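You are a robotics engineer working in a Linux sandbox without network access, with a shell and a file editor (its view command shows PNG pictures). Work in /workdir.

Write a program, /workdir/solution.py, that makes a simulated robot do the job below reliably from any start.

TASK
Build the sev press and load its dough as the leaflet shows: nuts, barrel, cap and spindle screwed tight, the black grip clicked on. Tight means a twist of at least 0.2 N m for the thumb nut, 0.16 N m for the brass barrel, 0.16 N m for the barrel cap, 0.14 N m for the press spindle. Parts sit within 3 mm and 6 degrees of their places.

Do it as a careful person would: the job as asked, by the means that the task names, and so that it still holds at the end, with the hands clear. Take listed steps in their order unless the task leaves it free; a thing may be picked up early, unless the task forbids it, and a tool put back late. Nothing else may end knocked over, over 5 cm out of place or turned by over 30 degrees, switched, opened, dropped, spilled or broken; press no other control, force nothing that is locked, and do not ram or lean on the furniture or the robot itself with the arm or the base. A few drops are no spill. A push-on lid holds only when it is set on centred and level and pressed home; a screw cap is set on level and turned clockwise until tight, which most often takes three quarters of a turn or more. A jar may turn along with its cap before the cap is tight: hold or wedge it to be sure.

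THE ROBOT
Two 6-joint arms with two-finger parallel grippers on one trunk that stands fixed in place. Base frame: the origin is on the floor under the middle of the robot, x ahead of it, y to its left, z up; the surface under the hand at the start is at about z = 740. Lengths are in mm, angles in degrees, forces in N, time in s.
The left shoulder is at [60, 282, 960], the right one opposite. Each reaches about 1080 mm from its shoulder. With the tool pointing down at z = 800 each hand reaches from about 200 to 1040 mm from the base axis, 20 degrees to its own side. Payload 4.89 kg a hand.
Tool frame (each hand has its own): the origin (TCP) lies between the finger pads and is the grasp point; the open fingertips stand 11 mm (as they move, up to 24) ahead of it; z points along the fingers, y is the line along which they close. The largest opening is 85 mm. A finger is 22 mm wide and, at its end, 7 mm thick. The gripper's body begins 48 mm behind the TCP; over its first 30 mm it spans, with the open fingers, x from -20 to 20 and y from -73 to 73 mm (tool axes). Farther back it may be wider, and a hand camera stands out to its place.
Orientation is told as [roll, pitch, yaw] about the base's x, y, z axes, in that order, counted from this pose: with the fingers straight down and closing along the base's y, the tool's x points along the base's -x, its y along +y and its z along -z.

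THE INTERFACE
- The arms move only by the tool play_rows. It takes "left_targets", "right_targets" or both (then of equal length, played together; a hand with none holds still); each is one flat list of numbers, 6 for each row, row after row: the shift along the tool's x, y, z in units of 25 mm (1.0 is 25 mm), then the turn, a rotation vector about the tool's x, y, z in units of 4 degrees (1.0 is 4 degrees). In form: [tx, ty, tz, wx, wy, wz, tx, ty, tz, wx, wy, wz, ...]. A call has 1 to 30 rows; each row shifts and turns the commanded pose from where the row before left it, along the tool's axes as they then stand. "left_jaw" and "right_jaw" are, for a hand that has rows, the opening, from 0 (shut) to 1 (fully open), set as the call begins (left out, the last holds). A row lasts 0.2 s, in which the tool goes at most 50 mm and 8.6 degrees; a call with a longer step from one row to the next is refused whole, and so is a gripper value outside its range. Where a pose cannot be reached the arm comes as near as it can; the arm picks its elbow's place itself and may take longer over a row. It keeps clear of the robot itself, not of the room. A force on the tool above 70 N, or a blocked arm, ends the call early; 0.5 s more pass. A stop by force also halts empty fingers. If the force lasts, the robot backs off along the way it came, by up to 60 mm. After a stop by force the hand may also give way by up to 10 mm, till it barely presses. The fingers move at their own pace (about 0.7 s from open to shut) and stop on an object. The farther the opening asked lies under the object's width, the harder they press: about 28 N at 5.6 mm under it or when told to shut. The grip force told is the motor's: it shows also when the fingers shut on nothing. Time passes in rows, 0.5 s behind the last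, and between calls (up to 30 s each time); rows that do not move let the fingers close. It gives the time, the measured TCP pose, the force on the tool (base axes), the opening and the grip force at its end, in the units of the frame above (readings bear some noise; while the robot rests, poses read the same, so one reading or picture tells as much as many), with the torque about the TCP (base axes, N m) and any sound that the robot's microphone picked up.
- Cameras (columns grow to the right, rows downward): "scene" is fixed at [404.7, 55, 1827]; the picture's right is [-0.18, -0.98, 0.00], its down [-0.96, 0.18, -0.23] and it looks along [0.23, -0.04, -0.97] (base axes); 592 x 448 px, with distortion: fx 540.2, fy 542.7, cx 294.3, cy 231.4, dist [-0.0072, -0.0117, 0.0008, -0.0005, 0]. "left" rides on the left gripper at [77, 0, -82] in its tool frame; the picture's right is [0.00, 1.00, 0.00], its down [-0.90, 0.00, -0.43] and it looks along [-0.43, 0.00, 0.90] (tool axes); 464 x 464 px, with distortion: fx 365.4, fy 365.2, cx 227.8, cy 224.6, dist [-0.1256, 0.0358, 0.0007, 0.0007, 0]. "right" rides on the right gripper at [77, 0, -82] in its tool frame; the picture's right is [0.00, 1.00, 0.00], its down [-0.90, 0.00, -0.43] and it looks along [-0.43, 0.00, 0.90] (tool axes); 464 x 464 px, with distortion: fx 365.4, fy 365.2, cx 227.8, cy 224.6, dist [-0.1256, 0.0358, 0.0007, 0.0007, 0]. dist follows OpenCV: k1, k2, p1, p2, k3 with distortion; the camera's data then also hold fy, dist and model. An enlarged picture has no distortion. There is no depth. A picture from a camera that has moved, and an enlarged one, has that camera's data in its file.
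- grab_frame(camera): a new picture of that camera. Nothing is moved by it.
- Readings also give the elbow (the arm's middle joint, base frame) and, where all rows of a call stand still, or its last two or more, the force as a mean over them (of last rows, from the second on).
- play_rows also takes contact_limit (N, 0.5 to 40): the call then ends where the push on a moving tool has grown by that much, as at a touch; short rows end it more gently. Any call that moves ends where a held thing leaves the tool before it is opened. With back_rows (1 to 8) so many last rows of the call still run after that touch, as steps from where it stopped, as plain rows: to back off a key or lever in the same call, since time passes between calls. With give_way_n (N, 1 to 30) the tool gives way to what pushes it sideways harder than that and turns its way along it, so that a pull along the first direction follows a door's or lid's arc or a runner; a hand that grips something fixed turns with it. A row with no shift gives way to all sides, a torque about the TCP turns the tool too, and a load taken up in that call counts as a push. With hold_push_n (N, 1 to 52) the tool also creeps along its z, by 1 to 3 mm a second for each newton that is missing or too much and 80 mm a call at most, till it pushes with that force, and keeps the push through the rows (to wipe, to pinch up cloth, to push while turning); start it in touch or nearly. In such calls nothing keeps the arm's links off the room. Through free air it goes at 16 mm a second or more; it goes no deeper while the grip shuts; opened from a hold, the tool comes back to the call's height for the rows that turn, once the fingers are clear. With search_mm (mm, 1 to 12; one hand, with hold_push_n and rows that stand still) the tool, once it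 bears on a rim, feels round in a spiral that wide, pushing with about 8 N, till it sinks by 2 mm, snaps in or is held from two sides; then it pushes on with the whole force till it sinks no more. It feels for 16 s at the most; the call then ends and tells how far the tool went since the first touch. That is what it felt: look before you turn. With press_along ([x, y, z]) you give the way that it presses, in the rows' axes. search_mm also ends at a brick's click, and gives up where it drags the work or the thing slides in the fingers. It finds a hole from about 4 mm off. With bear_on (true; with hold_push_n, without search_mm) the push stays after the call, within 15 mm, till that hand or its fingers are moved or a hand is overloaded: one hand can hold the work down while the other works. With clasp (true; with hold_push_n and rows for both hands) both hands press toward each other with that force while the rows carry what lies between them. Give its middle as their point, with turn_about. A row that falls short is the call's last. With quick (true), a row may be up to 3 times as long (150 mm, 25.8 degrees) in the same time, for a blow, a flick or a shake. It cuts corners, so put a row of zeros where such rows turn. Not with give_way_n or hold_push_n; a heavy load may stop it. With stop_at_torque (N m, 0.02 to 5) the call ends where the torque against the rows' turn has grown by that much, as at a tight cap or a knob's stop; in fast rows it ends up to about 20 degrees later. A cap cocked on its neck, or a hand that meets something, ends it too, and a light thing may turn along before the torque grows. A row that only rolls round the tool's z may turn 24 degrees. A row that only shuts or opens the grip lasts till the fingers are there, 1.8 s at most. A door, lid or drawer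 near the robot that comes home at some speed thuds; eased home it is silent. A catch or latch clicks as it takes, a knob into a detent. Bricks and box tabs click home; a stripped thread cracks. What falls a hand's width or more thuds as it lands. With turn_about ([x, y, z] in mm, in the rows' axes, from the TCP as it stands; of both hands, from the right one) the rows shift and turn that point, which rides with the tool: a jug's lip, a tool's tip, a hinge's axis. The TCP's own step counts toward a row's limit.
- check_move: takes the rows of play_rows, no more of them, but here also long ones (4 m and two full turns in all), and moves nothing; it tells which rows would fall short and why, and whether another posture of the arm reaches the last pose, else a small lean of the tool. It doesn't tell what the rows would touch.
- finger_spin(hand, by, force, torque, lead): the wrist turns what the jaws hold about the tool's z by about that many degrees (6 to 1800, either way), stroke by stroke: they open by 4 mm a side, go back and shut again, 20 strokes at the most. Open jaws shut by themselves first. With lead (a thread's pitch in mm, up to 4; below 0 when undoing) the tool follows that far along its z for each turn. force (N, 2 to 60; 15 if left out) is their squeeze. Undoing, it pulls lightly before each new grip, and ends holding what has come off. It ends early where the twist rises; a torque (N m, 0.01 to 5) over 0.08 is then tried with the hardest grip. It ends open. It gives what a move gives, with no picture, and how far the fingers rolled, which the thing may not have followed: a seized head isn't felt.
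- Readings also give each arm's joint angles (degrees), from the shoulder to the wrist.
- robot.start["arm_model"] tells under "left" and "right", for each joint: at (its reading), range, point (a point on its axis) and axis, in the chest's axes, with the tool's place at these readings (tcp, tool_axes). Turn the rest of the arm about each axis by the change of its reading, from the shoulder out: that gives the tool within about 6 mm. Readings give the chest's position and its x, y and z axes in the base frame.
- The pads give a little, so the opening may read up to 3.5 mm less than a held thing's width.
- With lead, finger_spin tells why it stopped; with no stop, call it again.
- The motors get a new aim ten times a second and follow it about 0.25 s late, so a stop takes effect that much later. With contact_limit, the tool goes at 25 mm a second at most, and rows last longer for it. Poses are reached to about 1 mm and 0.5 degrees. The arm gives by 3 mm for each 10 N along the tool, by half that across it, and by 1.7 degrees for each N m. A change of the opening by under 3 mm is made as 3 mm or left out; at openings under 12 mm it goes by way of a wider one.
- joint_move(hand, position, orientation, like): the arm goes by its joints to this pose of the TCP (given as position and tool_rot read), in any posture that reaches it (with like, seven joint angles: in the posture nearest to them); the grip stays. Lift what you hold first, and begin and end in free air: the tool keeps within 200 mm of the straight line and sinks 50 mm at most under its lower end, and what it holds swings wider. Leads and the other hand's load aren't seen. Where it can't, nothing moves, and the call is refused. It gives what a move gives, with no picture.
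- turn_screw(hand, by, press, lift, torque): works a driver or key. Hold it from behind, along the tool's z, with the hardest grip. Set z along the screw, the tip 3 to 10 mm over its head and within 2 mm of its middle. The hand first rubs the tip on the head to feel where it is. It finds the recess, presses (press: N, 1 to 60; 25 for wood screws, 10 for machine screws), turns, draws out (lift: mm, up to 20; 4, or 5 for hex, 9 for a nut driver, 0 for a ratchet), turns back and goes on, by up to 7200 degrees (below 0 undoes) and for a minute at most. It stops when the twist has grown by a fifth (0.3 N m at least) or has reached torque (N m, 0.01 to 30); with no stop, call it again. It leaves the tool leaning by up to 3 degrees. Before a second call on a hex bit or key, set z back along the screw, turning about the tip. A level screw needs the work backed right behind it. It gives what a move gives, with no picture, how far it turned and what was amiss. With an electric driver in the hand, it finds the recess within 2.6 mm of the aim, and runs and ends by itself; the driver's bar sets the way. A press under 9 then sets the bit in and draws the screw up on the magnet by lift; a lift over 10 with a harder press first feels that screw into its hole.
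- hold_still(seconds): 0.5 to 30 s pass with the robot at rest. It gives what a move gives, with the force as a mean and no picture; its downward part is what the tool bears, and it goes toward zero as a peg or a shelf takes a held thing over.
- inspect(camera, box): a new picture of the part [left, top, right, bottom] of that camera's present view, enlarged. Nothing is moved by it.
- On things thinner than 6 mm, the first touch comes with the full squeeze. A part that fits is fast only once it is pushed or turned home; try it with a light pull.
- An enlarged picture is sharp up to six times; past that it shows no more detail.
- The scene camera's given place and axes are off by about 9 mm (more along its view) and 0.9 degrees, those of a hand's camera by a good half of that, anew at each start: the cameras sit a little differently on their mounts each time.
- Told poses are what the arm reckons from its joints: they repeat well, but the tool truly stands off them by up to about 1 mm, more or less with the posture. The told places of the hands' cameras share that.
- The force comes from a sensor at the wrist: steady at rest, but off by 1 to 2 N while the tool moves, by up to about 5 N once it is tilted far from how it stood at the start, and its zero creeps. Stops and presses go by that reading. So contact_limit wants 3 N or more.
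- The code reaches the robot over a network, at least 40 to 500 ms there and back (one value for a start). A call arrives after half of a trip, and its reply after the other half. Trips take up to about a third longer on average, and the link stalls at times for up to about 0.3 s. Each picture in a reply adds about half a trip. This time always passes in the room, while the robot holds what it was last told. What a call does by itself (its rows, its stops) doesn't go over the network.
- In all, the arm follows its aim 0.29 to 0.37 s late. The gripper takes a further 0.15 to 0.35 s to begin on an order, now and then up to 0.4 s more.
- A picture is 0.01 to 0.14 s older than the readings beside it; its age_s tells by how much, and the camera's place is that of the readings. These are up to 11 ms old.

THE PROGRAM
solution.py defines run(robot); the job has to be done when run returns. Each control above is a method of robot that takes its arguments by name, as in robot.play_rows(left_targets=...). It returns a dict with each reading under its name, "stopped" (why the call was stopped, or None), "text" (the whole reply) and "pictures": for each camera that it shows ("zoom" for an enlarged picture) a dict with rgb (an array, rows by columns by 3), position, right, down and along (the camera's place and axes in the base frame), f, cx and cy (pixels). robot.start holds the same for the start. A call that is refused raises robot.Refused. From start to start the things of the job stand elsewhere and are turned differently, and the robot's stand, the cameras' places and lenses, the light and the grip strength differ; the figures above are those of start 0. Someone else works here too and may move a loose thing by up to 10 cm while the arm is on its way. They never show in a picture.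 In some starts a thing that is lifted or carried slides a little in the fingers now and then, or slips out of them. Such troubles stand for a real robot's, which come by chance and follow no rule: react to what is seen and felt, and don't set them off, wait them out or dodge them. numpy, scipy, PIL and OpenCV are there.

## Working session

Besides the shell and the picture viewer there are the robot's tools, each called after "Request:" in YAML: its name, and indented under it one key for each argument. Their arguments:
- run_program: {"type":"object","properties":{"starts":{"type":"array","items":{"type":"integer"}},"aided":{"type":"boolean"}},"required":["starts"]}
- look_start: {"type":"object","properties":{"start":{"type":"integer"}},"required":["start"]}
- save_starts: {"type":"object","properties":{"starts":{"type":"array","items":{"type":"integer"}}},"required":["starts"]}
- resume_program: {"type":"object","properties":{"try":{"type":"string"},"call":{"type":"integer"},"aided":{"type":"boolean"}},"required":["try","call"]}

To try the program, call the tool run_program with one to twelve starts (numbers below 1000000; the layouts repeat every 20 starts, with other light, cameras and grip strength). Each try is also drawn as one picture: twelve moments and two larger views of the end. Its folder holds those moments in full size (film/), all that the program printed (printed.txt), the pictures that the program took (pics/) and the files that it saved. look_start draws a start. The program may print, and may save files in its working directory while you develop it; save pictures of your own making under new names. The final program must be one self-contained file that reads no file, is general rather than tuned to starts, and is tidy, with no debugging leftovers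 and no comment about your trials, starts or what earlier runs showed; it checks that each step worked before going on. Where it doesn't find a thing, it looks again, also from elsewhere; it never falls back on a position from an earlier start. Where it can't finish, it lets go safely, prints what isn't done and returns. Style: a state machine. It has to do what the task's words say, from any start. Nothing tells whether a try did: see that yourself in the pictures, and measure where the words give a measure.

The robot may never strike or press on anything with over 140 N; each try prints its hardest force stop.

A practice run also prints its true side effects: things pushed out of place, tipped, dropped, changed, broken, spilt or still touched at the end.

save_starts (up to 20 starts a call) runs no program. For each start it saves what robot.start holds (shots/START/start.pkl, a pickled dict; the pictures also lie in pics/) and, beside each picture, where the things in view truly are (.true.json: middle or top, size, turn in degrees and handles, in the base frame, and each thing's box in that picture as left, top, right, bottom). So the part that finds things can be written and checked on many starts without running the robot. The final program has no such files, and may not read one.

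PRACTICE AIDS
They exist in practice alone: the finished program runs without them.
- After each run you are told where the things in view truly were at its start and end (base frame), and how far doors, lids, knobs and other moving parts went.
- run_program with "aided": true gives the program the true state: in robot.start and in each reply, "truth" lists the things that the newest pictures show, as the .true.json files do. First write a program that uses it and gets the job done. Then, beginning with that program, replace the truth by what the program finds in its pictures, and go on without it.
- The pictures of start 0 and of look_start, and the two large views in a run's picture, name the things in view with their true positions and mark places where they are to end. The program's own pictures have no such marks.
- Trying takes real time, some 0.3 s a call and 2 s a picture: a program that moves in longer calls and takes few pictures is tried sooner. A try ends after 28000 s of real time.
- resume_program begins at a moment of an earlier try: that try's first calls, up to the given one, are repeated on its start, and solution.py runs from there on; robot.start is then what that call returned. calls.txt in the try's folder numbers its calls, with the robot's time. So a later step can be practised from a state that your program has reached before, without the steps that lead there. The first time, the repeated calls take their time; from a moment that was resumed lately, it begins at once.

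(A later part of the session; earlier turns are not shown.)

Request:
run_program:
  starts: [0,1,14,15]
  aided: true

```text
start 0: the program ran to its end; ended at 414 s after 230 calls; force stops 0; side effects: sev dough broken; picture: runs/029_start0/film.png
truly, at the start (base frame, mm): press base middle [744.0, 36.0, 774.0], turned -112.0 degrees; catch dish middle [752.0, 244.0, 761.0], turned 102.0 degrees; leg sleeve middle [673.0, 207.0, 770.0], turned -170.0 degrees; leg sleeve middle [630.0, 314.0, 770.0], turned 122.0 degrees; leg sleeve middle [666.0, 318.0, 770.0], turned 6.0 degrees; three-armed cradle middle [806.0, 393.0, 763.0], turned -150.0 degrees; steel die middle [635.0, -145.0, 755.0], turned -90.0 degrees; dough roll middle [721.0, -237.0, 768.0], turned 71.0 degrees; white piston middle [725.0, -145.0, 760.0], turned -90.0 degrees; thumb nut middle [625.0, 190.0, 756.0], turned -90.0 degrees; thumb nut middle [625.0, 250.0, 756.0], turned -90.0 degrees; thumb nut middle [581.0, 402.0, 752.0], turned 87.0 degrees; brass barrel middle [818.0, -330.0, 782.0], turned -13.0 degrees; barrel cap middle [640.0, -215.0, 759.0], turned -172.0 degrees; press spindle middle [842.0, -136.0, 760.0], turned -86.0 degrees; black hand grip middle [628.0, -291.0, 762.0], turned 83.0 degrees
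truly, at the end (base frame, mm): press base middle [744.0, 36.0, 774.0], turned -112.0 degrees; catch dish middle [752.0, 244.0, 761.0], turned 102.0 degrees; leg sleeve middle [673.0, 207.0, 770.0], turned -170.0 degrees; leg sleeve middle [630.0, 314.0, 770.0], turned 122.0 degrees; leg sleeve middle [666.0, 318.0, 770.0], turned 6.0 degrees; three-armed cradle middle [806.0, 393.0, 763.0], turned -150.0 degrees; steel die middle [635.0, -145.0, 755.0], turned -90.0 degrees; dough roll middle [720.0, -237.0, 768.0], turned 83.0 degrees; white piston middle [725.0, -145.0, 760.0], turned -90.0 degrees; thumb nut middle [625.0, 190.0, 756.0], turned -90.0 degrees; thumb nut middle [625.0, 250.0, 756.0], turned -90.0 degrees; thumb nut middle [581.0, 402.0, 752.0], turned 87.0 degrees; brass barrel middle [818.0, -330.0, 782.0], turned -13.0 degrees; barrel cap middle [640.0, -215.0, 759.0], turned -172.0 degrees; press spindle middle [840.0, -136.0, 760.0], turned -139.0 degrees; black hand grip middle [628.0, -291.0, 762.0], turned 84.0 degrees

start 1: the program ran to its end; ended at 381 s after 230 calls; force stops 0; side effects: none; picture: runs/029_start1/film.png
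truly, at the start (base frame, mm): press base middle [753.0, 146.0, 774.0], turned -88.0 degrees; catch dish middle [815.0, 310.0, 761.0], turned -90.0 degrees; leg sleeve middle [683.0, 310.0, 770.0], turned 170.0 degrees; leg sleeve middle [720.0, 323.0, 770.0], turned 148.0 degrees; leg sleeve middle [847.0, 374.0, 770.0], turned -102.0 degrees; three-armed cradle middle [691.0, 516.0, 756.0], turned -12.0 degrees; steel die middle [611.0, -56.0, 755.0], turned -47.0 degrees; dough roll middle [747.0, -254.0, 768.0], turned 178.0 degrees; white piston middle [725.0, -45.0, 760.0], turned -90.0 degrees; thumb nut middle [613.0, 246.0, 752.0], turned 4.0 degrees; thumb nut middle [625.0, 350.0, 756.0], turned -90.0 degrees; thumb nut middle [625.0, 410.0, 756.0], turned -90.0 degrees; brass barrel middle [875.0, -158.0, 780.0], turned -134.0 degrees; barrel cap middle [651.0, -148.0, 759.0], turned 88.0 degrees; press spindle middle [854.0, -31.0, 759.0], turned -21.0 degrees; black hand grip middle [460.0, -164.0, 753.0], turned 49.0 degrees
truly, at the end (base frame, mm): press base middle [753.0, 146.0, 774.0], turned -88.0 degrees; catch dish middle [815.0, 310.0, 761.0], turned -90.0 degrees; leg sleeve middle [683.0, 310.0, 770.0], turned 170.0 degrees; leg sleeve middle [720.0, 323.0, 770.0], turned 148.0 degrees; leg sleeve middle [847.0, 374.0, 770.0], turned -102.0 degrees; three-armed cradle middle [691.0, 516.0, 756.0], turned -12.0 degrees; steel die middle [611.0, -56.0, 755.0], turned -47.0 degrees; dough roll middle [747.0, -253.0, 768.0], turned 169.0 degrees; white piston middle [725.0, -45.0, 760.0], turned -90.0 degrees; thumb nut middle [613.0, 246.0, 752.0], turned 4.0 degrees; thumb nut middle [625.0, 350.0, 756.0], turned -90.0 degrees; thumb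 nut middle [625.0, 410.0, 756.0], turned -90.0 degrees; brass barrel middle [876.0, -158.0, 780.0], turned -134.0 degrees; barrel cap middle [651.0, -148.0, 759.0], turned 88.0 degrees; press spindle middle [854.0, -31.0, 760.0], turned -22.0 degrees; black hand grip middle [460.0, -164.0, 753.0], turned 49.0 degrees

start 14: the program ran to its end; ended at 294 s after 230 calls; force stops 0; side effects: sev dough broken; picture: runs/029_start14/film.png
truly, at the start (base frame, mm): press base middle [619.0, 5.0, 774.0], turned -94.0 degrees; catch dish middle [715.0, 160.0, 761.0], turned -90.0 degrees; leg sleeve middle [629.0, 158.0, 770.0], turned -52.0 degrees; leg sleeve middle [598.0, 334.0, 770.0], turned -86.0 degrees; leg sleeve middle [584.0, 283.0, 770.0], turned -148.0 degrees; three-armed cradle middle [727.0, 337.0, 761.0], turned 82.0 degrees; steel die middle [488.0, -173.0, 753.0], turned -17.0 degrees; dough roll middle [643.0, -313.0, 768.0], turned -111.0 degrees; white piston middle [550.0, -428.0, 758.0], turned 84.0 degrees; thumb nut middle [525.0, 140.0, 756.0], turned -90.0 degrees; thumb nut middle [525.0, 200.0, 756.0], turned -90.0 degrees; thumb nut middle [501.0, 334.0, 756.0], turned 135.0 degrees; brass barrel middle [778.0, -320.0, 779.0], turned 11.0 degrees; barrel cap middle [540.0, -285.0, 759.0], turned -90.0 degrees; press spindle middle [738.0, -156.0, 754.0], turned 34.0 degrees; black hand grip middle [406.0, -321.0, 753.0], turned 16.0 degrees
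truly, at the end (base frame, mm): press base middle [619.0, 5.0, 774.0], turned -94.0 degrees; catch dish middle [715.0, 160.0, 761.0], turned -90.0 degrees; leg sleeve middle [629.0, 158.0, 770.0], turned -52.0 degrees; leg sleeve middle [598.0, 334.0, 770.0], turned -86.0 degrees; leg sleeve middle [584.0, 283.0, 770.0], turned -148.0 degrees; three-armed cradle middle [727.0, 337.0, 761.0], turned 82.0 degrees; steel die middle [486.0, -173.0, 753.0], turned -17.0 degrees; dough roll middle [642.0, -314.0, 768.0], turned -106.0 degrees; white piston middle [550.0, -429.0, 757.0], turned 83.0 degrees; thumb nut middle [525.0, 140.0, 756.0], turned -90.0 degrees; thumb nut middle [525.0, 200.0, 756.0], turned -90.0 degrees; thumb nut middle [501.0, 334.0, 756.0], turned 135.0 degrees; brass barrel middle [779.0, -320.0, 779.0], turned 11.0 degrees; barrel cap middle [540.0, -285.0, 759.0], turned -90.0 degrees; press spindle middle [738.0, -156.0, 754.0], turned 30.0 degrees; black hand grip middle [406.0, -321.0, 753.0], turned 16.0 degrees

start 15: the program ran to its end; ended at 383 s after 230 calls; force stops 0; side effects: none; picture: runs/029_start15/film.png
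truly, at the start (base frame, mm): press base middle [708.0, 114.0, 774.0], turned -91.0 degrees; catch dish middle [765.0, 260.0, 761.0], turned -90.0 degrees; leg sleeve middle [652.0, 245.0, 770.0], turned -168.0 degrees; leg sleeve middle [614.0, 439.0, 770.0], turned -152.0 degrees; leg sleeve middle [589.0, 394.0, 770.0], turned -176.0 degrees; three-armed cradle middle [794.0, 415.0, 759.0], turned 18.0 degrees; steel die middle [548.0, -88.0, 755.0], turned -1.0 degrees; dough roll middle [752.0, -204.0, 768.0], turned -110.0 degrees; white piston middle [675.0, -95.0, 760.0], turned -90.0 degrees; thumb nut middle [586.0, 222.0, 756.0], turned 44.0 degrees; thumb nut middle [575.0, 300.0, 756.0], turned -90.0 degrees; thumb nut middle [517.0, 379.0, 747.0], turned 64.0 degrees; brass barrel middle [772.0, -299.0, 782.0], turned 179.0 degrees; barrel cap middle [565.0, -190.0, 759.0], turned 169.0 degrees; press spindle middle [610.0, -56.0, 757.0], turned 76.0 degrees; black hand grip middle [450.0, -230.0, 753.0], turned 11.0 degrees
truly, at the end (base frame, mm): press base middle [708.0, 114.0, 774.0], turned -91.0 degrees; catch dish middle [765.0, 260.0, 761.0], turned -90.0 degrees; leg sleeve middle [652.0, 245.0, 770.0], turned -168.0 degrees; leg sleeve middle [614.0, 439.0, 770.0], turned -152.0 degrees; leg sleeve middle [589.0, 394.0, 770.0], turned -176.0 degrees; three-armed cradle middle [794.0, 415.0, 759.0], turned 18.0 degrees; steel die middle [548.0, -88.0, 755.0], turned -1.0 degrees; dough roll middle [752.0, -204.0, 768.0], turned -117.0 degrees; white piston middle [675.0, -95.0, 760.0], turned -90.0 degrees; thumb nut middle [586.0, 222.0, 756.0], turned 44.0 degrees; thumb nut middle [575.0, 300.0, 756.0], turned -90.0 degrees;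 thumb nut middle [517.0, 379.0, 747.0], turned 64.0 degrees; brass barrel middle [772.0, -299.0, 782.0], turned 179.0 degrees; barrel cap middle [565.0, -190.0, 759.0], turned 169.0 degrees; press spindle middle [612.0, -55.0, 756.0], turned 48.0 degrees; black hand grip middle [450.0, -230.0, 753.0], turned 11.0 degrees
```

```bash
cd /workdir; cat v/dough_*.txt
```

```text
DOUGH [ 643. -313.  768.]
34.5 from 52 still: 34.8/2.1>34.8/2.4 30.7/21.9>34.8/0.2! 34.8/1.6>34.8/1.2 34.8/1.0>34.8/1.2 34.1/1.8>34.1/1.9 37.7/0.5!>35.1/1.0 34.1/2.2>34.1/2.0 35.1/0.0!>35.1/0.9 34.8/1.3>34.8/1.2 34.8/1.0>34.8/0.9 34.8/0.0!>35.1/0.7 34.3/0.7>34.3/0.6 34.8/1.1>34.8/0.8 33.3/2.1>33.3/2.2
34.5 from 52 moving: 34.8/1.9>34.8/0.9 35.1/2.6>35.1/1.6 34.8/2.8>34.8/2.1 34.8/2.3!>34.8/1.8 44.5/0.1!>35.1/1.6 34.3/2.0>34.3/2.4 34.8/2.0>34.8/1.7 36.4/6.7!>34.8/1.2 39.3/2.1!>35.1/1.3 34.3/2.4>34.3/2.6 34.8/1.9>34.8/1.7 35.1/0.7!>34.8/1.2 33.5/2.4>33.5/2.5 34.8/1.2>34.8/1.5
33.5 from 52 still: 34.3/2.4!>34.3/2.9 34.1/2.6>34.1/3.1 29.1/20.2>41.1/1.8! 34.1/1.3>34.1/1.5 33.3/2.0>33.3/1.9 32.8/2.6>32.8/2.2 34.1/1.4!>33.5/1.2 34.1/1.1>34.1/1.4 32.8/2.8>32.8/1.9 33.3/0.0>33.5/1.3! 34.1/1.6>34.1/1.1 33.3/1.8>33.3/1.7 34.1/1.2!>33.5/1.1 34.1/1.4>34.1/1.0
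34.5 from 60 still: 35.1/0.3!>35.1/0.7 33.3/2.2>33.3/2.6 34.3/0.9>34.3/1.3 34.8/0.2>34.8/1.0 34.8/0.4>34.8/1.4 35.1/0.9>35.1/0.8 34.3/1.1>34.3/1.1 34.8/0.7>34.8/1.1 34.8/1.1>34.8/0.3 33.5/2.5>33.5/2.8 34.8/1.0>34.8/1.3 34.8/0.9>35.1/0.9 33.3/2.4>33.3/2.0 34.3/0.6>34.3/0.8
DOUGH [ 721. -237.  768.]
34.5 from 52 still: 34.8/3.6>34.8/3.0 35.2/2.7>35.2/2.3 35.2/1.6>35.2/2.2 35.5/0.3!>35.5/0.9 35.2/1.7>35.2/1.3 34.4/2.8>34.4/1.7 34.8/2.1>34.8/1.8 34.4/2.5>34.4/1.8 34.8/2.0>34.8/1.3 34.4/1.8>34.4/1.9 34.8/1.4>34.8/1.6 34.4/1.8>34.4/1.2 34.4/2.5>34.4/2.1 34.8/1.3>34.8/1.1
34.5 from 52 moving: 35.2/0.1!>35.2/1.1 35.2/0.8>35.2/1.0 34.4/2.3>34.4/1.8 34.8/1.3>34.8/1.0 34.0/1.7>34.0/1.7 34.8/0.4!>34.8/1.0 34.8/0.3!>34.8/0.7 35.2/0.3!>35.2/0.9 34.8/0.4!>34.8/1.4 34.8/0.8>34.8/0.6 34.8/0.1!>34.8/0.4 34.4/0.1!>34.8/1.0 34.8/0.6>35.2/0.9 35.2/0.5>35.2/0.5
33.5 from 52 still: 34.4/2.2>34.4/2.7 34.0/2.7>34.0/2.4 37.2/0.0!>34.4/1.0! 33.6/1.4>33.6/1.5 34.4/0.2!>34.4/0.9 34.0/1.0>34.0/1.1 34.0/0.0!>34.4/0.9 34.0/0.8>34.0/1.0 34.0/0.0!>34.4/0.7 34.0/0.9>34.0/0.9 32.9/1.6>32.9/1.8 34.0/0.6!>34.0/0.9 32.9/1.3>33.1/1.5 33.1/2.5>33.1/1.8
34.5 from 60 still: 35.2/0.2!>35.2/0.8 34.8/0.6!>34.8/0.2 34.8/0.3!>35.2/1.1 34.8/0.3!>34.8/0.5 34.8/0.4!>34.8/1.1 33.6/2.3>33.6/2.0 34.8/1.0>34.8/1.0 34.8/0.6!>34.8/0.7 34.8/0.0!>34.8/0.6 34.8/0.1!>34.8/0.5 34.8/0.5>35.2/1.2 35.2/0.1!>34.8/0.7 35.2/0.9>35.2/1.1 34.4/0.2>34.4/0.8
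DOUGH [ 747. -254.  768.]
34.5 from 52 still: 35.3/2.6>35.3/1.8 35.3/2.9>35.3/2.4 36.0/2.2!>35.3/0.9! 35.3/1.4>35.3/1.8 34.9/1.9>34.9/1.6 35.3/1.1>35.3/1.5 34.9/1.9>34.9/2.1 35.3/1.7>35.3/1.7 35.3/1.9>35.3/1.9 35.6/1.3!>35.6/1.2 35.3/1.6>35.3/1.4 34.9/1.8>34.9/2.0 35.3/1.1>35.3/1.4 34.9/2.4>34.9/1.8
34.5 from 52 moving: 35.6/1.9>35.6/1.7 35.3/2.0>35.3/2.2 35.6/0.6!>35.6/0.8 35.3/1.6>35.3/1.2 34.9/1.9>34.9/1.9 35.3/1.4>35.3/2.0 34.9/2.2>34.9/1.6 34.6/1.5>34.6/2.3 34.9/1.3>34.9/1.4 34.6/2.3>34.6/2.5 35.3/1.7>35.3/1.4 34.6/2.2>34.6/1.5 35.3/1.8>35.3/1.5 34.6/2.3>34.6/1.9
33.5 from 52 still: 33.8/3.0>33.8/2.7 35.6/4.0!>33.5/2.5 33.8/2.0>34.6/1.9 42.8/1.0!>43.2/0.0! 34.6/2.1>34.6/1.4 33.8/2.4>33.8/1.8 35.6/5.3!>33.8/2.0 35.3/2.9!>36.4/0.0! 33.8/1.4>33.8/1.8 34.6/0.7!>34.6/0.9 34.6/1.7>34.6/2.0 33.8/2.4>33.8/2.0 36.4/1.8!>33.8/1.5 34.9/1.9!>34.6/2.0
34.5 from 60 still: 35.3/1.3>35.3/1.3 33.8/1.4>33.8/2.1 34.6/2.2>34.6/1.7 34.9/1.2>34.9/1.6 33.8/1.6>33.8/1.8 33.8/2.1>33.8/1.9 34.6/2.2>34.6/2.3 34.9/1.4>34.9/1.5 33.8/2.2>33.8/2.6 34.6/2.2>34.6/1.7 34.9/1.5>34.9/0.8 34.6/1.9>34.9/2.1 34.9/0.7>34.9/1.1 34.6/2.0>34.6/1.4
DOUGH [ 752. -204.  768.]
34.5 from 52 still: 35.1/2.6>35.1/2.5 43.9/0.1!>35.6/2.1 35.1/3.0>35.1/1.9 35.1/1.7>35.1/2.5 34.8/3.6>34.8/3.5 35.1/2.4>35.6/2.4 35.1/2.2>35.1/2.8 35.1/1.9!>35.1/2.3 35.6/1.9!>35.6/1.9 35.1/2.0>35.1/2.1 35.6/2.0!>35.6/1.7 35.1/3.0>35.1/2.7 35.6/1.3!>35.6/2.1 35.1/2.5>35.1/2.6
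34.5 from 52 moving: 34.8/1.6!>34.8/0.8 35.1/0.9>35.1/1.2 34.1/2.1>34.1/1.5 37.7/0.1!>35.1/1.2 44.5/0.1!>34.8/1.1 35.1/1.6>35.1/0.9 35.1/0.4!>35.1/0.8 35.1/0.6!>35.1/1.0 35.1/0.6!>35.1/0.5 35.1/1.0!>35.1/0.7 35.1/0.5!>35.1/1.8 35.1/0.4!>35.1/0.7 35.1/0.3!>35.1/0.7 34.8/1.5>34.8/1.3
33.5 from 52 still: 34.3/2.2>34.3/2.4 34.1/2.9>34.3/2.3 34.3/4.1!>34.1/2.7 34.1/3.1!>34.1/2.4 34.3/2.7>34.3/2.1 34.1/2.7>34.3/2.3 34.3/1.9>34.3/2.2 34.3/2.5>34.3/2.6 32.0/23.0>34.8/2.5! 43.2/0.1!>34.1/1.1 42.9/0.6!>34.1/1.4 34.1/1.9>34.1/1.2 33.3/1.9>33.3/2.5 33.3/2.0>33.3/2.2
34.5 from 60 still: 34.8/1.7>34.8/1.5 35.1/0.7>35.1/2.1 34.8/1.5>34.8/1.6 35.1/1.1>35.6/2.1 34.8/1.8>35.1/2.5 35.1/1.8!>34.8/1.6 34.8/1.6>34.8/2.0 43.9/0.5!>35.1/1.6 34.8/2.2>34.8/2.2 38.5/0.0!>35.1/1.6 34.1/2.5>34.3/2.6 32.0/23.5>34.8/1.0! 35.1/0.7>35.1/1.6 35.9/0.8!>35.1/0.2
```

```bash
cd /workdir && cat src/h_plan.py src/f_world.py
```

```text
# ---------------------------------------------------------------- the leaflet's steps, and plans for them

Thread = collections.namedtuple("Thread", "pitch turns tight")
Band = collections.namedtuple("Band", "width height depth")  # where the pads take a part, and how deep at best
Grasp = collections.namedtuple("Grasp", "pose hold band opening")


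class Step:
    """A part to fit. Heights are those of its foot over the table: entry is where it first meets its seat,
    rest where it sits when only set on, home where it ends. lean is how far the hand may lean from the
    part's axis, drop how far the part may slide home by itself, and over the unfastened part below it."""

    def __init__(self, shape, seat, entry, rest, home=None, at=(0, 0, 0), lean=0, drop=0.0, thread=None, over=None):
        self.shape, self.seat, self.at = shape, seat, np.array(at, float)
        self.entry, self.rest, self.home = entry, rest, home or rest
        self.lean, self.drop, self.thread, self.over = lean, drop, thread, over


STEPS = [
    Step(DISH, BASE, 16, 12, drop=3),
    *[Step(SLEEVE, BASE, 68, 12, at=at, lean=60, drop=30, over=DISH) for at in STUDS],
    Step(CRADLE, BASE, 68, 54, drop=3, over=DISH),
    *[Step(NUT, BASE, 68, 68, 62, at=at, thread=Thread(1.25, 4, 0.2)) for at in STUDS],
    Step(DIE, CRADLE, 68, 62, drop=3),
    Step(BARREL, CRADLE, 74, 69, 63, thread=Thread(3, 2, 0.16), over=DIE),
    Step(DOUGH, BARREL, 128.5, 65, drop=47),
    Step(PISTON, BARREL, 128.5, 103, drop=19),
    Step(CAP, BARREL, 128.5, 128, 121.5, thread=Thread(3, 2, 0.16)),
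    Step(SPINDLE, CAP, 143.5, 140, 126, lean=65, thread=Thread(4, 3.5, 0.14)),
    Step(GRIP, SPINDLE, 194, 185, 184, lean=10)]

BANDS = {
    DISH: [Band(74, 18, 6)], SLEEVE: [Band(18, 33, 9), Band(18, 21, 9)],
    CRADLE: [Band(68, 5, 3.3), Band(56, 11.6, 2.4)], NUT: [Band(25.8, 9.5, 5)],
    DIE: [Band(48.8, 9.5, 2.6), Band(48.8, 4, 3)],
    BARREL: [Band(49.4, 48, 10), Band(49.4, 34, 10)], DOUGH: [Band(38, 30, 6), Band(38, 19, 9)],
    PISTON: [Band(41, 16.5, 4), Band(41, 11, 6)], CAP: [Band(58, 7, 5), Band(25, 17, 4)],
    SPINDLE: [Band(25.4, 51.5, 5), Band(10, 32, 5), Band(10, 63.5, 4), Band(10, 16, 5)], GRIP: [Band(55, 19, 8)]}
APPROACH, RELEASE_ROOM = 35.0, 9.0


def cheapest(options, further_cost):
    """Of (cost, option) pairs, the option that costs least in all; None if all cost infinitely much."""
    best, least = None, np.inf
    for cost, option in sorted(options, key=lambda pair: pair[0]):
        if cost > least - 0.7:
            break
        total = cost + further_cost(option)
        if total < least:
            best, least = option, total
    return best


def posture_cost(arm, pose, spin):
    posture = arm.posture(pose)
    if posture.margin < 4 or any(pose.near(missed, 60, 14) for missed in arm.missed):
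        return np.inf
    return max(30 - posture.margin, 0) / 8 + abs(posture.spin - spin) / 120 + max(abs(posture.spin) - 150, 0) / 5


def backed_off(pose, distance):
    return pose.moved(-distance * pose.axis)


def coaxial_pose(shape, foot):
    """The tool straight over an upright part, ready to take it."""
    band = BANDS[shape][0]
    return Pose(foot + (band.height - band.depth + fingertip_lead(band.width)) * EZ, TOOL_DOWN)


def stances(item):
    """The poses that fit what was seen: a round part has no yaw, and some have no right end."""
    shape, axis = item.shape, item.pose.axis
    if shape.period:
        return [item.pose]
    axes = [end for end in (axis, -axis) if end[2] > -0.4] if shape in REVERSIBLE else [axis]
    return [Pose(item.middle - end * shape.height / 2, turn(EZ, bearing(end)) @ turn(EY, angle_between(end, EZ)))
            for end in axes]


def pad_spots(band, lean):
    """Where on the pads a part may be taken, as (cost, depth, aside). Across its axis it needs more depth."""
    across = min(abs(lean), 180 - abs(lean))
    depths = [band.depth] + [depth for depth in (6, 3, 2, 1) if depth < band.depth - 0.9 and across < 25 * depth + 30]
    return [(band.depth - depth + 0.3 * abs(aside), depth, aside)
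            for depth in depths for aside in ((0, -4, 4, -6.5, 6.5) if across else (0,))]


def plan_grasp(world, arm, item, end_tilt, most_lean, usable):
    """The best grasp that lets the part be put down at that tilt, and that usable(load, band) accepts."""
    shape, options, verdicts, spin = item.shape, [], {}, arm.spin
    leans = [lean for lean in range(-150, 151, 10) if abs(abs(lean) - end_tilt) <= most_lean]
    for pose, lean, side in itertools.product(stances(item), leans, range(0, 360, 15)):
        R = turn(EZ, side) @ turn(EY, lean) @ TOOL_DOWN
        tool = Pose(item.middle + 10 * EZ, pose.R @ R)
        if tool.tilt < 122 or abs(tool.R[2, 1]) > 0.55:
            continue
        cost = 0.003 * ((180 - tool.tilt) ** 2 + (abs(lean) - end_tilt) ** 2) + posture_cost(arm, tool, spin)
        for rank, band in enumerate(BANDS[shape] if np.isfinite(cost) else []):
            tipping = 0.8 * abs(band.height - shape.height / 2) if shape is DOUGH and abs(lean) > 20 else 0
            for (extra, depth, aside), room in itertools.product(pad_spots(band, lean), (14, 8)):
                hold = Pose([aside, 0, fingertip_lead(band.width) - depth]) @ Pose(band.height * EZ, R).inverse()
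                grasp = Grasp(pose, hold, band, min(band.width + room, FULL_OPENING))
                kind = band, lean, depth, aside, side if shape is CRADLE else 0
                options.append((cost + 4 * rank + tipping + extra + (14 - room) / 3, (grasp, kind)))

    def further_cost(option):
        grasp, kind = option
        load, tool = Item(shape, grasp.hold), grasp.pose @ grasp.hold.inverse()
        if kind not in verdicts and load.distance(hand_balls(round(grasp.band.width + 3))[:, :3]).min() < 0:
            verdicts[kind] = False
        if verdicts.get(kind) is False:
            return np.inf
        shut = world.clearance(arm, [tool], grasp.band.width, but=item)
        if shut < 0.4:
            return np.inf
        wide = world.clearance(arm, [backed_off(tool, back) for back in (0, 10, 22, APPROACH)], grasp.opening)
        if wide < 0.8:
            return np.inf
        if kind not in verdicts:
            verdicts[kind] = bool(usable(load, grasp.band))
        return 2 * max(5 - wide, 0) + 3 * max(1.5 - shut, 0) if verdicts[kind] else np.inf

    best = cheapest(options, further_cost)
    return best and best[0]


def least_lift(world, arm, tool, width, most):
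    """How far above that pose the hand has to stop, to hold and to open. None if that is more than most."""
    def gap(lift):
        return min(world.clearance(arm, [tool.moved(lift * EZ)], opening)
                   for opening in (width, min(width + RELEASE_ROOM, FULL_OPENING)))

    lift, room = most, gap(most)
    if room < 0.4:
        return None
    while lift > 0:
        lower = max(lift - max(room - 0.5, 0.5), 0)
        room = gap(lower)
        if room < 0.4:
            break
        lift = lower
    return lift


def hover_height(world, step):
    """From here the camera sees past the part in the hand to its seat."""
    return max(step.entry + min(12 + 1.2 * step.shape.radius, 42), world.press.shape.height + 20)


def perches(step):
    """Where on the press, in its own frame, the part may have come to rest after a fall."""
    on_base = [56 * heading(angle) + 10 * EZ for angle in range(0, 360, 45)]
    return [step.at + step.rest * EZ, step.at + step.entry * EZ, 14 * EZ, *on_base]


def first_turn(load):
    """How far a part is turned to start its thread; a leaning hand has less room for that."""
    return 90 if load.pose.tilt > 170 else 45


def reaches(arm, point):
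    return arm.posture(arm.spun(Pose(point + 70 * EZ, TOOL_DOWN), 0)).margin > 8


def can_finish(world, arm, step):
    """Whether the hand reaches straight down on the part from above its seat."""
    above = coaxial_pose(step.shape, world.press.pose.apply(step.at + hover_height(world, step) * EZ))
    return arm.posture(arm.spun(above, 0)).margin > 6


def plan_fitting(world, arm, step, load, width):
    """The tool's pose with the held part over its seat, or None if this hand cannot fit it so."""
    if not can_finish(world, arm, step):
        return None
    foot, hover, spin = world.press.pose.apply(step.at + step.rest * EZ), hover_height(world, step), arm.spin
    options = []
    for yaw in range(0, 360, 120 if step.shape is CRADLE else 15):
        turns = np.linspace(0, first_turn(load), 4) if step.thread else [0]
        tools = [Pose(foot, turn(EZ, yaw - turned) @ world.press.pose.R) @ load.pose.inverse() for turned in turns]
        above = tools[0].moved((hover - step.rest) * EZ)
        spins = [arm.posture(tool).spin for tool in tools]
        if np.ptp(spins) < 180:
            options.append((posture_cost(arm, above, spin), (above, tools)))

    def further_cost(option):
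        above, tools = option
        lift = least_lift(world, arm, tools[0], width, step.drop)
        if lift is None or world.clearance(arm, [above], width) < FREE_AIR:
            return np.inf
        poses = [tool.moved(lift * EZ) for tool in tools]
        poses += [backed_off(poses[-1], back) for back in (15, APPROACH)]
        room = world.clearance(arm, poses, min(width + RELEASE_ROOM, FULL_OPENING))
        return 0.2 * lift + 0.6 * max(5 - room, 0) * (lift < 1) if room > 0.4 else np.inf

    best = cheapest([option for option in options if np.isfinite(option[0])], further_cost)
    return best and best[0]


def resting_tilts(shape):
    """The tilts at which a part may be set down, the more useful first. A flat part that is stood on its rim
    falls the right way up; the cap is top-heavy, and has to lean farther for that."""
    if shape is SPINDLE:
        return [79]
    return [0, 90 if shape.can_lie else 62 if shape is CAP else 72]


def topples(shape, tilt):
    return not shape.can_lie and 20 < tilt < 160


def plan_setting_down(world, arm, spots, load, width, tilt, short):
    """The tool's pose that sets the held part on a free spot at that tilt, or None. The hand may have to
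    stop that much short of the pose."""
    pitch = min(np.arange(-70, 71.0), key=lambda pitch: 0.05 * abs(pitch) + abs(
        angle_between(tool_rotation(0, pitch) @ load.pose.axis, EZ) - tilt))
    options, spin = [], arm.spin
    for (rank, spot), yaw in itertools.product(enumerate(spots[:8:2]), range(0, 360, 30)):
        tool = Pose(R=tool_rotation(yaw, pitch))
        part = Item(load.shape, tool @ load.pose)
        tool = tool.moved(spot - [*part.middle[:2], part.lowest])
        if abs(part.pose.tilt - tilt) < 6:
            turned_away = 5 * load.shape.can_lie * part.pose.axis[0]  # it is taken anew from its top end
            options.append((rank + turned_away + posture_cost(arm, tool.moved(20 * EZ), spin), tool))

    def further_cost(tool):
        lift = least_lift(world, arm, tool, width, short + 8 * topples(load.shape, tilt))
        if lift is None:
            return np.inf
        withdrawn = backed_off(tool.moved(lift * EZ), APPROACH)
        free = world.clearance(arm, [tool.moved(40 * EZ), withdrawn.moved(40 * EZ)], FULL_OPENING) > FREE_AIR
        return lift if free and world.clearance(arm, [withdrawn], FULL_OPENING) > 3 else np.inf

    return cheapest([option for option in options if np.isfinite(option[0])], further_cost)


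# ---------------------------------------------------------------- the room, and ways through it

BODY_BALLS = np.array([(0, y, -66, 24) for y in (-52, -26, 0, 26, 52)]
                      + [(0, 0, z, 46) for z in range(-115, -290, -29)]
                      + [(83, 0, -96, 29), (55, 0, -108, 16), (-45, 0, -103, 29)], float)
JOINT_RADIUS, FREE_AIR = 62.0, 12.0
OVER_ALL_PARTS = TABLE_HEIGHT + 76  # no loose part reaches higher, wherever it may have been moved


@functools.lru_cache(maxsize=None)
def hand_balls(opening):
    """The hand as balls (x, y, z, radius) in the tool's frame."""
    blocks = finger_blocks(opening)
    points = np.vstack([block.surface(4 if k % 3 == 0 else 9) for k, block in enumerate(blocks)])
    return np.vstack([np.c_[points, np.zeros(len(points))], BODY_BALLS])


class World:
    """What is known of the things on the table."""

    def __init__(self):
        self.press = Item(BASE, Pose())  # all that is built so far, as one thing
        self.built = [(BASE, np.zeros(3))]  # each of its parts, and where that sits in the base's frame
        self.loose, self.furniture, self.cloths = [], [], None

    @property
    def fitted(self):
        return [Item(shape, self.press.pose @ Pose(at)) for shape, at in self.built]

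    @property
    def things(self):
        return self.fitted + self.loose + self.furniture

    def set_built(self, built):
        self.built = built
        solids = [solid.shifted(offset) for part, offset in self.built for solid in part.solids]
        self.press = Item(Shape("press", "red", solids, 3.0, 360), self.press.pose)

    def around(self, part):
        return in_the_way([item for item in self.things if item is not part], part.middle)

    def ground_under(self, part):
        """The height of the board that the part lies wholly on, or else of the table."""
        shadow = part.cloud * [1, 1, 0] + (TABLE_HEIGHT + 1) * EZ
        on_board = any(item.shape is BOARD and item.distance(shadow).max() < 0 for item in self.furniture)
        return TABLE_HEIGHT + BOARD.height * on_board

    def gap(self, points, radii, but=None, floor=TABLE_HEIGHT):
        """The least distance from these balls to anything, up to a little over FREE_AIR."""
        least = min((points[:, 2] - radii).min() - floor, 2 * FREE_AIR)
        if self.cloths:
            least = min(least, max((self.cloths.distance(points) - radii).min(), 1.0))
        for item in self.things:
            close = item.gap(points) - radii < least
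            if item is not but and close.any():
                least = min(least, (item.distance(points[close]) - radii[close]).min())
        return least

    def clearance(self, arm, poses, opening, load=None, but=None, floor=TABLE_HEIGHT):
        """How near the hand comes to anything at these poses; negative also if one is out of reach."""
        postures = [arm.posture(pose) for pose in poses]
        if min(posture.margin for posture in postures) < 0:
            return -100.0
        balls = hand_balls(round(opening))
        if load is not None:
            points = load.cloud[::3]
            balls = np.vstack([balls, np.c_[points, np.zeros(len(points))]])
        points = [pose.apply(balls[:, :3]) for pose in poses] + [posture.joints for posture in postures]
        radii = np.r_[np.tile(balls[:, 3], len(poses)), [JOINT_RADIUS] * 2 * len(poses)]
        return self.gap(np.vstack(points), radii, but, floor)

    def route(self, arm, start, goal, opening, shift):
        """Poses that lead to the goal: straight if that is free, else up, across and down."""
        def clearance(a, b):
            far = np.linalg.norm((b.p - a.p)[:2]) > 115
            return self.clearance(arm, [a] + arm.line(a, b, 14), opening, arm.load,
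                                  floor=OVER_ALL_PARTS if far else TABLE_HEIGHT)

        def raised(pose, height, drawn_in, upright):
            inward = unit((arm.column - pose.p) * [1, 1, 0]) * drawn_in
            R = swing(pose.axis, -EZ) @ pose.R if upright else pose.R
            return Pose([*(pose.p + inward)[:2], max(height, pose.p[2])], R)

        if clearance(start, goal) >= FREE_AIR:
            return arm.line(start, goal, shift)
        leaving, arriving = (min(clearance(pose, pose), FREE_AIR) - 3 for pose in (start, goal))
        for upright, drawn_in in itertools.product((False, True), (0, 25, 60, 110)):
            for height in np.arange(min(start.p[2], goal.p[2]) + 15, TABLE_HEIGHT + 400, 20):
                up, down = (raised(pose, height, drawn_in, upright) for pose in (start, goal))
                if (clearance(up, down) >= FREE_AIR and clearance(start, up) >= leaving
                        and clearance(down, goal) >= max(arriving, -5)):
                    corners = start, up, down, goal
                    legs = [arm.line(a, b, shift) for a, b in zip(corners, corners[1:]) if not a.near(b, 0.01, 0.01)]
                    return [pose for leg in legs for pose in leg + leg[-1:]]  # a pause keeps each corner sharp
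        raise Setback("there is no free way for the hand")

    def travel(self, arm, goal, opening=None):
        """Goes to the goal by a free way."""
        poses = self.route(arm, arm.pose, goal, max(arm.opening, opening or 0), 36 if arm.load else ROW_SHIFT)
        stopped = arm.follow(poses, opening)
        if stopped:
            raise Setback(f"a move was stopped ({stopped})")
        if not arm.pose.near(goal, 8, 4):
            arm.missed.append(goal)
            raise Setback("the arm does not get there")

    def viewpoints(self, arm, point, height, spins):
        """Poses above the point from which the camera sees it, at as many of these spins as are free."""
        best = []
        outward = unit((point - arm.column) * [1, 1, 0])
        for lift, drawn_in, lean in ((0, 0, 0), (30, 0, 0), (0, 25, 12), (40, 35, 12), (70, 50, 20), (110, 70, 25)):
            pose = Pose(point + (height + lift) * EZ - drawn_in * outward,
                        turn(np.cross(outward, EZ), lean) @ TOOL_DOWN)
            poses = [arm.spun(pose, spin) for spin in spins]
            poses = [pose for pose in poses if arm.posture(pose).margin > 8
                     and self.clearance(arm, [pose], FULL_OPENING, floor=OVER_ALL_PARTS) >= FREE_AIR]
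            if len(poses) == len(spins):
                return poses
            best = max(best, poses, key=len)
        if not best:
            raise Setback("there is no place to look from")
        return best

    def free_spots(self, arms, radius):
        """Places on the bare table that both hands reach, with that much room; the handiest first."""
        spots = np.array([(x, y, TABLE_HEIGHT + 5) for x in range(380, 700, 20) for y in range(-300, 460, 20)])
        obstacles = self.things + ([self.cloths] if self.cloths else [])
        room = np.min([thing.distance(spots) for thing in obstacles], axis=0) - radius
        merit = np.minimum(room, 80) - 0.25 * np.linalg.norm(spots - self.press.pose.p, axis=1)
        return [spots[k] - 5 * EZ for k in np.argsort(-merit) if room[k] > 25
                and all(arm.posture(Pose(spots[k] + 120 * EZ, TOOL_DOWN)).margin > 30 for arm in arms)]
```

```bash
cd /workdir && n=$(grep -n "^# pick dough" runs/027_start130/log.txt | head -1 | cut -d: -f1); sed -n "$n,+75p" runs/027_start130/log.txt | cut -c1-200
```

```text
# pick dough roll call603 t1144.1
  > grasp None
  > grasp tool40 lean50 Band(width=38, height=19, depth=9) pad[ 0.   0.  13.7] open52
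   604 t1148.3 r n9 jaw=52 p[876.3, -183.2, 798.1] r[-0.3, -40.2, 2.0] F[0.6, 1.6, -0.2] T[-0.19, 0.05, -0.17] w52.0 g0.0   
  > pick.fit v[601, 603, 605] dough roll sc0.75 su165 p[926.7, -181.0, 760.5] tilt90.0 yaw-178.1 TRUE [909.0, -182.0, 759.0] tilt90 z[732.0, 786.0]
  > pick.fit v[605] dough roll sc0.74 su72 p[926.3, -180.9, 759.9] tilt89.8 yaw-178.1 TRUE [909.0, -182.0, 759.0] tilt90 z[732.0, 786.0]
   606 t1151.7 r n11 contact=4 p[898.3, -181.5, 770.6] r[-0.1, -39.8, 2.0] F[1.2, 1.9, -0.3] T[-0.22, 0.11, -0.19] w52.0 g0.0   
   607 t1152.7 r n1  p[899.2, -182.1, 771.4] r[-0.1, -39.8, 2.0] F[0.7, 1.8, -0.4] T[-0.22, 0.04, -0.2] w52.0 g0.0   
   608 t1154.1 r n1 jaw=41 p[899.1, -182.2, 771.6] r[0.5, -40.0, 1.6] F[1.1, 1.8, -0.2] T[-0.22, 0.1, -0.2] w40.8 g0.1   
   609 t1156.4 r n1 jaw=34.5 p[899.0, -182.1, 771.0] r[0.1, -40.0, 1.9] F[1.0, 1.9, -0.5] T[-0.23, 0.11, -0.19] w35.2 g0.5 STOP stopped in row 1 (right hand): the held thing left the tool; the command
   610 t1157.4 r n1  p[899.0, -182.1, 771.0] r[0.1, -40.0, 1.9] F[0.9, 1.6, 0.0] T[-0.19, 0.12, -0.16] w35.5 g1.6   
   611 t1158.8 r n1 jaw=41 p[899.0, -182.1, 771.0] r[0.1, -40.0, 1.9] F[1.3, 1.6, 0.1] T[-0.19, 0.16, -0.15] w41.2 g0.1   
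   612 t1160.2 r n1 jaw=33.5 p[898.9, -182.1, 771.2] r[0.1, -40.0, 1.9] F[1.0, 1.9, 0.3] T[-0.21, 0.11, -0.18] w34.0 g1.5   
   613 t1161.2 r n1  p[898.9, -182.1, 771.2] r[0.1, -40.0, 1.9] F[0.8, 2.1, 0.3] T[-0.24, 0.06, -0.2] w34.0 g1.6   
   614 t1162.8 r n4  p[898.6, -182.1, 799.1] r[0.1, -40.0, 1.9] F[0.7, 2.0, -0.9] T[-0.24, 0.04, -0.23] w34.0 g1.4   
# set_down dough roll call614 t1162.8
  FAULT drop at 23/23
   615 t1168.5 r n23  p[566.0, 91.0, 791.9] r[0.1, 50.1, -59.9] F[-0.4, -0.5, 2.4] T[-0.27, -0.17, -0.07] w34.0 g1.8   
   616 t1169.9 r n1 jaw=43 p[566.0, 91.0, 792.0] r[0.1, 50.0, -59.9] F[0.0, -0.5, 2.8] T[-0.26, -0.14, -0.04] w42.8 g0.1   
   617 t1172.0 r n1 jaw=0 p[565.9, 89.9, 793.2] r[0.2, 50.1, -59.8] F[-0.2, 0.1, 6.3] T[-0.35, -0.09, 0.02] w19.9 g24.6   
  SETBACK injected drop
# recover dough roll call617 t1172.0
   618 t1174.2 r n7 contact=8 p[566.0, 90.4, 812.7] r[0.2, 50.1, -59.8] F[-0.3, 0.0, 2.4] T[-0.31, -0.17, -0.06] w16.3 g24.5   
# set_down dough roll call618 t1174.2
   619 t1175.3 r n1  p[565.5, 91.2, 793.2] r[-0.3, 49.9, -60.2] F[-1.0, 0.4, 6.5] T[-0.31, -0.15, -0.01] w16.3 g24.4   
   621 t1176.7 r n9 contact=4 p[565.7, 91.1, 793.2] r[-0.4, 49.9, -60.3] F[0.0, 0.4, 4.0] T[-0.33, -0.18, -0.02] w16.3 g24.1 STOP stopped in row 2 (right hand): the force on the tool changed by as muc
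  SETBACK something lies on the spot for it
# recover dough roll call621 t1176.7
   622 t1178.9 r n7 contact=8 p[566.5, 90.5, 812.6] r[0.2, 50.1, -59.8] F[0.2, 0.1, 2.1] T[-0.31, -0.1, -0.01] w16.3 g24.5   
# set_down dough roll call622 t1178.9
   623 t1182.3 r n12  p[484.8, -8.9, 793.1] r[-0.2, 49.9, -60.3] F[0.2, -0.4, 2.6] T[-0.31, -0.13, -0.01] w16.3 g24.2   
   625 t1183.7 r n9 contact=4 p[485.0, -8.8, 793.1] r[-0.2, 49.9, -60.3] F[0.1, 0.0, 3.1] T[-0.27, -0.12, -0.03] w16.3 g24.8 STOP stopped in row 2 (right hand): the force on the tool changed by as muc
  SETBACK something lies on the spot for it
# recover dough roll call625 t1183.7
   626 t1185.9 r n7 contact=8 p[484.5, -9.1, 813.0] r[-0.2, 49.9, -60.3] F[-0.6, -0.4, 2.0] T[-0.25, -0.17, -0.1] w16.3 g23.7   
# set_down dough roll call626 t1185.9
   627 t1189.8 r n15  p[479.7, 188.8, 793.2] r[0.4, 50.3, -89.6] F[0.5, 0.4, 2.7] T[-0.44, 0.08, 0.03] w16.3 g24.5   
   629 t1191.3 r n9 contact=4 p[479.8, 189.0, 793.1] r[0.2, 50.1, -89.7] F[0.3, 0.5, 3.6] T[-0.45, 0.04, -0.02] w16.3 g23.9 STOP stopped in row 3 (right hand): the force on the tool changed by as much
  SETBACK something lies on the spot for it
# recover dough roll call629 t1191.3
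   630 t1193.5 r n7 contact=8 p[479.5, 189.2, 813.2] r[0.2, 50.1, -89.7] F[0.5, 1.0, 1.6] T[-0.37, 0.08, 0.0] w16.3 g24.5   
# set_down dough roll call630 t1193.5
   631 t1197.5 r n15  p[614.3, 9.9, 793.1] r[0.0, 49.8, -120.1] F[0.6, 1.8, 3.1] T[-0.36, 0.2, -0.03] w16.3 g24.3   
   633 t1199.0 r n9 contact=4 p[614.3, 9.7, 793.1] r[0.0, 49.7, -120.1] F[0.8, 1.4, 3.3] T[-0.34, 0.17, -0.06] w16.3 g24.1 STOP stopped in row 3 (right hand): the force on the tool changed by as much 
  SETBACK something lies on the spot for it
# recover dough roll call633 t1199.0
   634 t1201.2 r n7 contact=8 p[614.4, 9.8, 812.5] r[0.0, 49.6, -120.2] F[0.8, 1.5, 0.9] T[-0.34, 0.19, -0.07] w16.3 g24.1   
# set_down dough roll call634 t1201.2
   635 t1205.0 r n14  p[419.2, 88.8, 792.8] r[0.3, 50.1, -89.7] F[0.7, 1.1, 3.5] T[-0.45, 0.09, 0.05] w16.3 g24.1   
   637 t1206.4 r n9 contact=4 p[419.2, 88.6, 792.8] r[0.2, 50.1, -89.7] F[0.6, 0.7, 2.8] T[-0.39, 0.07, 0.02] w16.3 g24.8 STOP stopped in row 3 (right hand): the force on the tool changed by as much a
  SETBACK something lies on the spot for it
# recover dough roll call637 t1206.4
   638 t1208.6 r n7 contact=8 p[419.2, 88.3, 813.5] r[0.2, 50.1, -89.7] F[0.5, 0.8, 1.6] T[-0.35, 0.08, 0.01] w16.3 g23.8   
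# set_down dough roll call638 t1208.6
   639 t1213.2 r n18  p[489.9, 335.0, 793.5] r[-0.1, 50.3, -30.3] F[-0.5, -0.5, 4.7] T[-0.06, -0.24, -0.08] w16.3 g24.5   
   641 t1214.7 r n9 contact=4 p[490.2, 335.0, 793.5] r[0.0, 50.3, -30.2] F[-0.2, -0.6, 3.6] T[-0.08, -0.25, -0.07] w16.3 g24.6 STOP stopped in row 2 (right hand): the force on the tool changed by as m
  SETBACK something lies on the spot for it
# recover dough roll call641 t1214.7
   642 t1216.9 r n7 contact=8 p[489.7, 335.0, 813.9] r[0.0, 50.0, -29.8] F[-0.4, -0.4, 1.7] T[-0.12, -0.26, -0.07] w16.3 g24.6   
# set_down dough roll call642 t1216.9
   643 t1222.1 r n21  p[480.4, -131.0, 792.9] r[0.3, 49.9, -89.7] F[-0.7, 0.5, 6.7] T[-0.33, 0.08, -0.03] w16.3 g24.3   
   645 t1223.6 r n9 contact=4 p[480.6, -131.3, 792.9] r[0.3, 50.0, -89.7] F[0.4, 0.6, 3.7] T[-0.37, 0.03, -0.03] w16.3 g24.2 STOP stopped in row 3 (right hand): the force on the tool changed by as muc
  SETBACK something lies on the spot for it
# recover dough roll call645 t1223.6
   646 t1225.8 r n7 contact=8 p[480.5, -131.4, 812.7] r[-0.5, 50.2, -90.2] F[0.3, 0.8, 2.3] T[-0.42, 0.06, -0.02] w16.3 g24.3   
# set_down dough roll call646 t1225.8
   647 t1230.8 r n19  p[380.7, 249.0, 793.2] r[0.2, 50.1, -90.0] F[-0.2, 1.3, 7.7] T[-0.42, 0.15, 0.03] w16.3 g23.9   
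   649 t1232.2 r n9 contact=4 p[380.8, 249.1, 793.2] r[0.3, 50.0, -89.9] F[0.8, 1.2, 4.5] T[-0.4, 0.07, 0.02] w16.3 g24.5 STOP stopped in row 3 (right hand): the force on the tool changed by as much a
  SETBACK something lies on the spot for it
# recover dough roll call649 t1232.2
   650 t1234.4 r n7 contact=8 p[381.5, 249.0, 813.0] r[0.2, 49.9, -90.0] F[0.0, 1.0, 2.0] T[-0.42, 0.04, -0.04] w16.3 g25.0   
# set_down dough roll call650 t1234.4
   651 t1238.4 r n15  p[594.6, 150.7, 793.1] r[0.0, 50.1, -120.0] F[0.9, 1.1, 4.1] T[-0.37, 0.15, -0.07] w16.3 g24.5   
   653 t1239.8 r n9 contact=4 p[594.5, 150.6, 793.2] r[-0.1, 50.0, -120.1] F[1.0, 1.3, 3.7] T[-0.33, 0.21, -0.01] w16.3 g24.0 STOP stopped in row 2 (right hand): the force on the tool changed by as mu
  SETBACK something lies on the spot for it
# recover dough roll call653 t1239.8
```

```bash
cd /workdir && grep -n "^#\|SETBACK\|FAULT" runs/027_start142/log.txt | cut -c1-100 | awk '{printf "%s; ", $0} END{print ""}' | cut -c1-5000; tail -3 runs/027_start142/printed.txt
```

```text
1:# survey catch dish call0 t0; 53:# locate catch dish call45 t54.4; 57:# pick catch dish call49 t88.0; 65:# fit_part catch dish call54 t97.1; 66:  FAULT drop at 8/11; 70:  SETBACK injected drop; 71:# recover catch dish call57 t102.6; 77:# survey catch dish call62 t109.7; 118:# locate catch dish call87 t132.2; 123:# next_step catch dish call92 t171.1; 124:# locate leg sleeve call92 t171.1; 129:# pick leg sleeve call97 t181.9; 137:# fit_part leg sleeve call102 t191.2; 149:# check leg sleeve call112 t205.0; 153:# next_step leg sleeve call115 t206.6; 154:# locate leg sleeve call115 t206.6; 158:# pick leg sleeve call119 t212.9; 167:# fit_part leg sleeve call125 t223.1; 168:  FAULT drop at 16/16; 172:  SETBACK injected drop; 173:# recover leg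 sleeve call128 t229.6; 178:# survey leg sleeve call132 t233.8; 215:# locate leg sleeve call157 t254.3; 220:# look_back leg sleeve call162 t291.4; 221:# check catch dish call162 t291.4; 225:# next_step catch dish call165 t295.1; 226:# locate leg sleeve call165 t295.1; 230:# pick leg sleeve call169 t302.0; 238:# fit_part leg sleeve call174 t311.3; 252:# fit_part leg sleeve call186 t343.4; 266:# set_down leg sleeve call198 t363.4; 273:# locate leg sleeve call203 t372.4; 278:# pick leg sleeve call208 t382.3; 287:# fit_part leg sleeve call214 t392.3; 300:# fit_part leg sleeve call225 t424.0; 312:# fit_part leg sleeve call235 t440.9; 326:# set_down leg sleeve call247 t460.7; 333:# locate leg sleeve call252 t469.7; 337:# pick leg sleeve call256 t473.8; 346:# fit_part leg sleeve call262 t484.1; 359:# fit_part leg sleeve call273 t514.4; 373:# fit_part leg sleeve call285 t544.1; 387:# set_down leg sleeve call297 t565.5; 394:# locate leg sleeve call302 t574.6; 398:# pick leg sleeve call306 t578.9; 406:# fit_part leg sleeve call311 t587.9; 420:# fit_part leg sleeve call323 t620.0; 434:# fit_part leg sleeve call335 t646.3; 448:# set_down leg sleeve call347 t676.1; 455:# locate leg sleeve call352 t685.0; 459:# pick leg sleeve call356 t689.3; 468:# give_up leg sleeve call362 t699.2; 469:# set_down leg sleeve call362 t699.2; 
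leg sleeve: injected drop
Not done: leg sleeve, leg sleeve, cradle, thumb nut, thumb nut, thumb nut, steel die, brass barrel, dough roll, white piston, barrel cap, press spindle, black hand grip
time 710.8 calls 368
```

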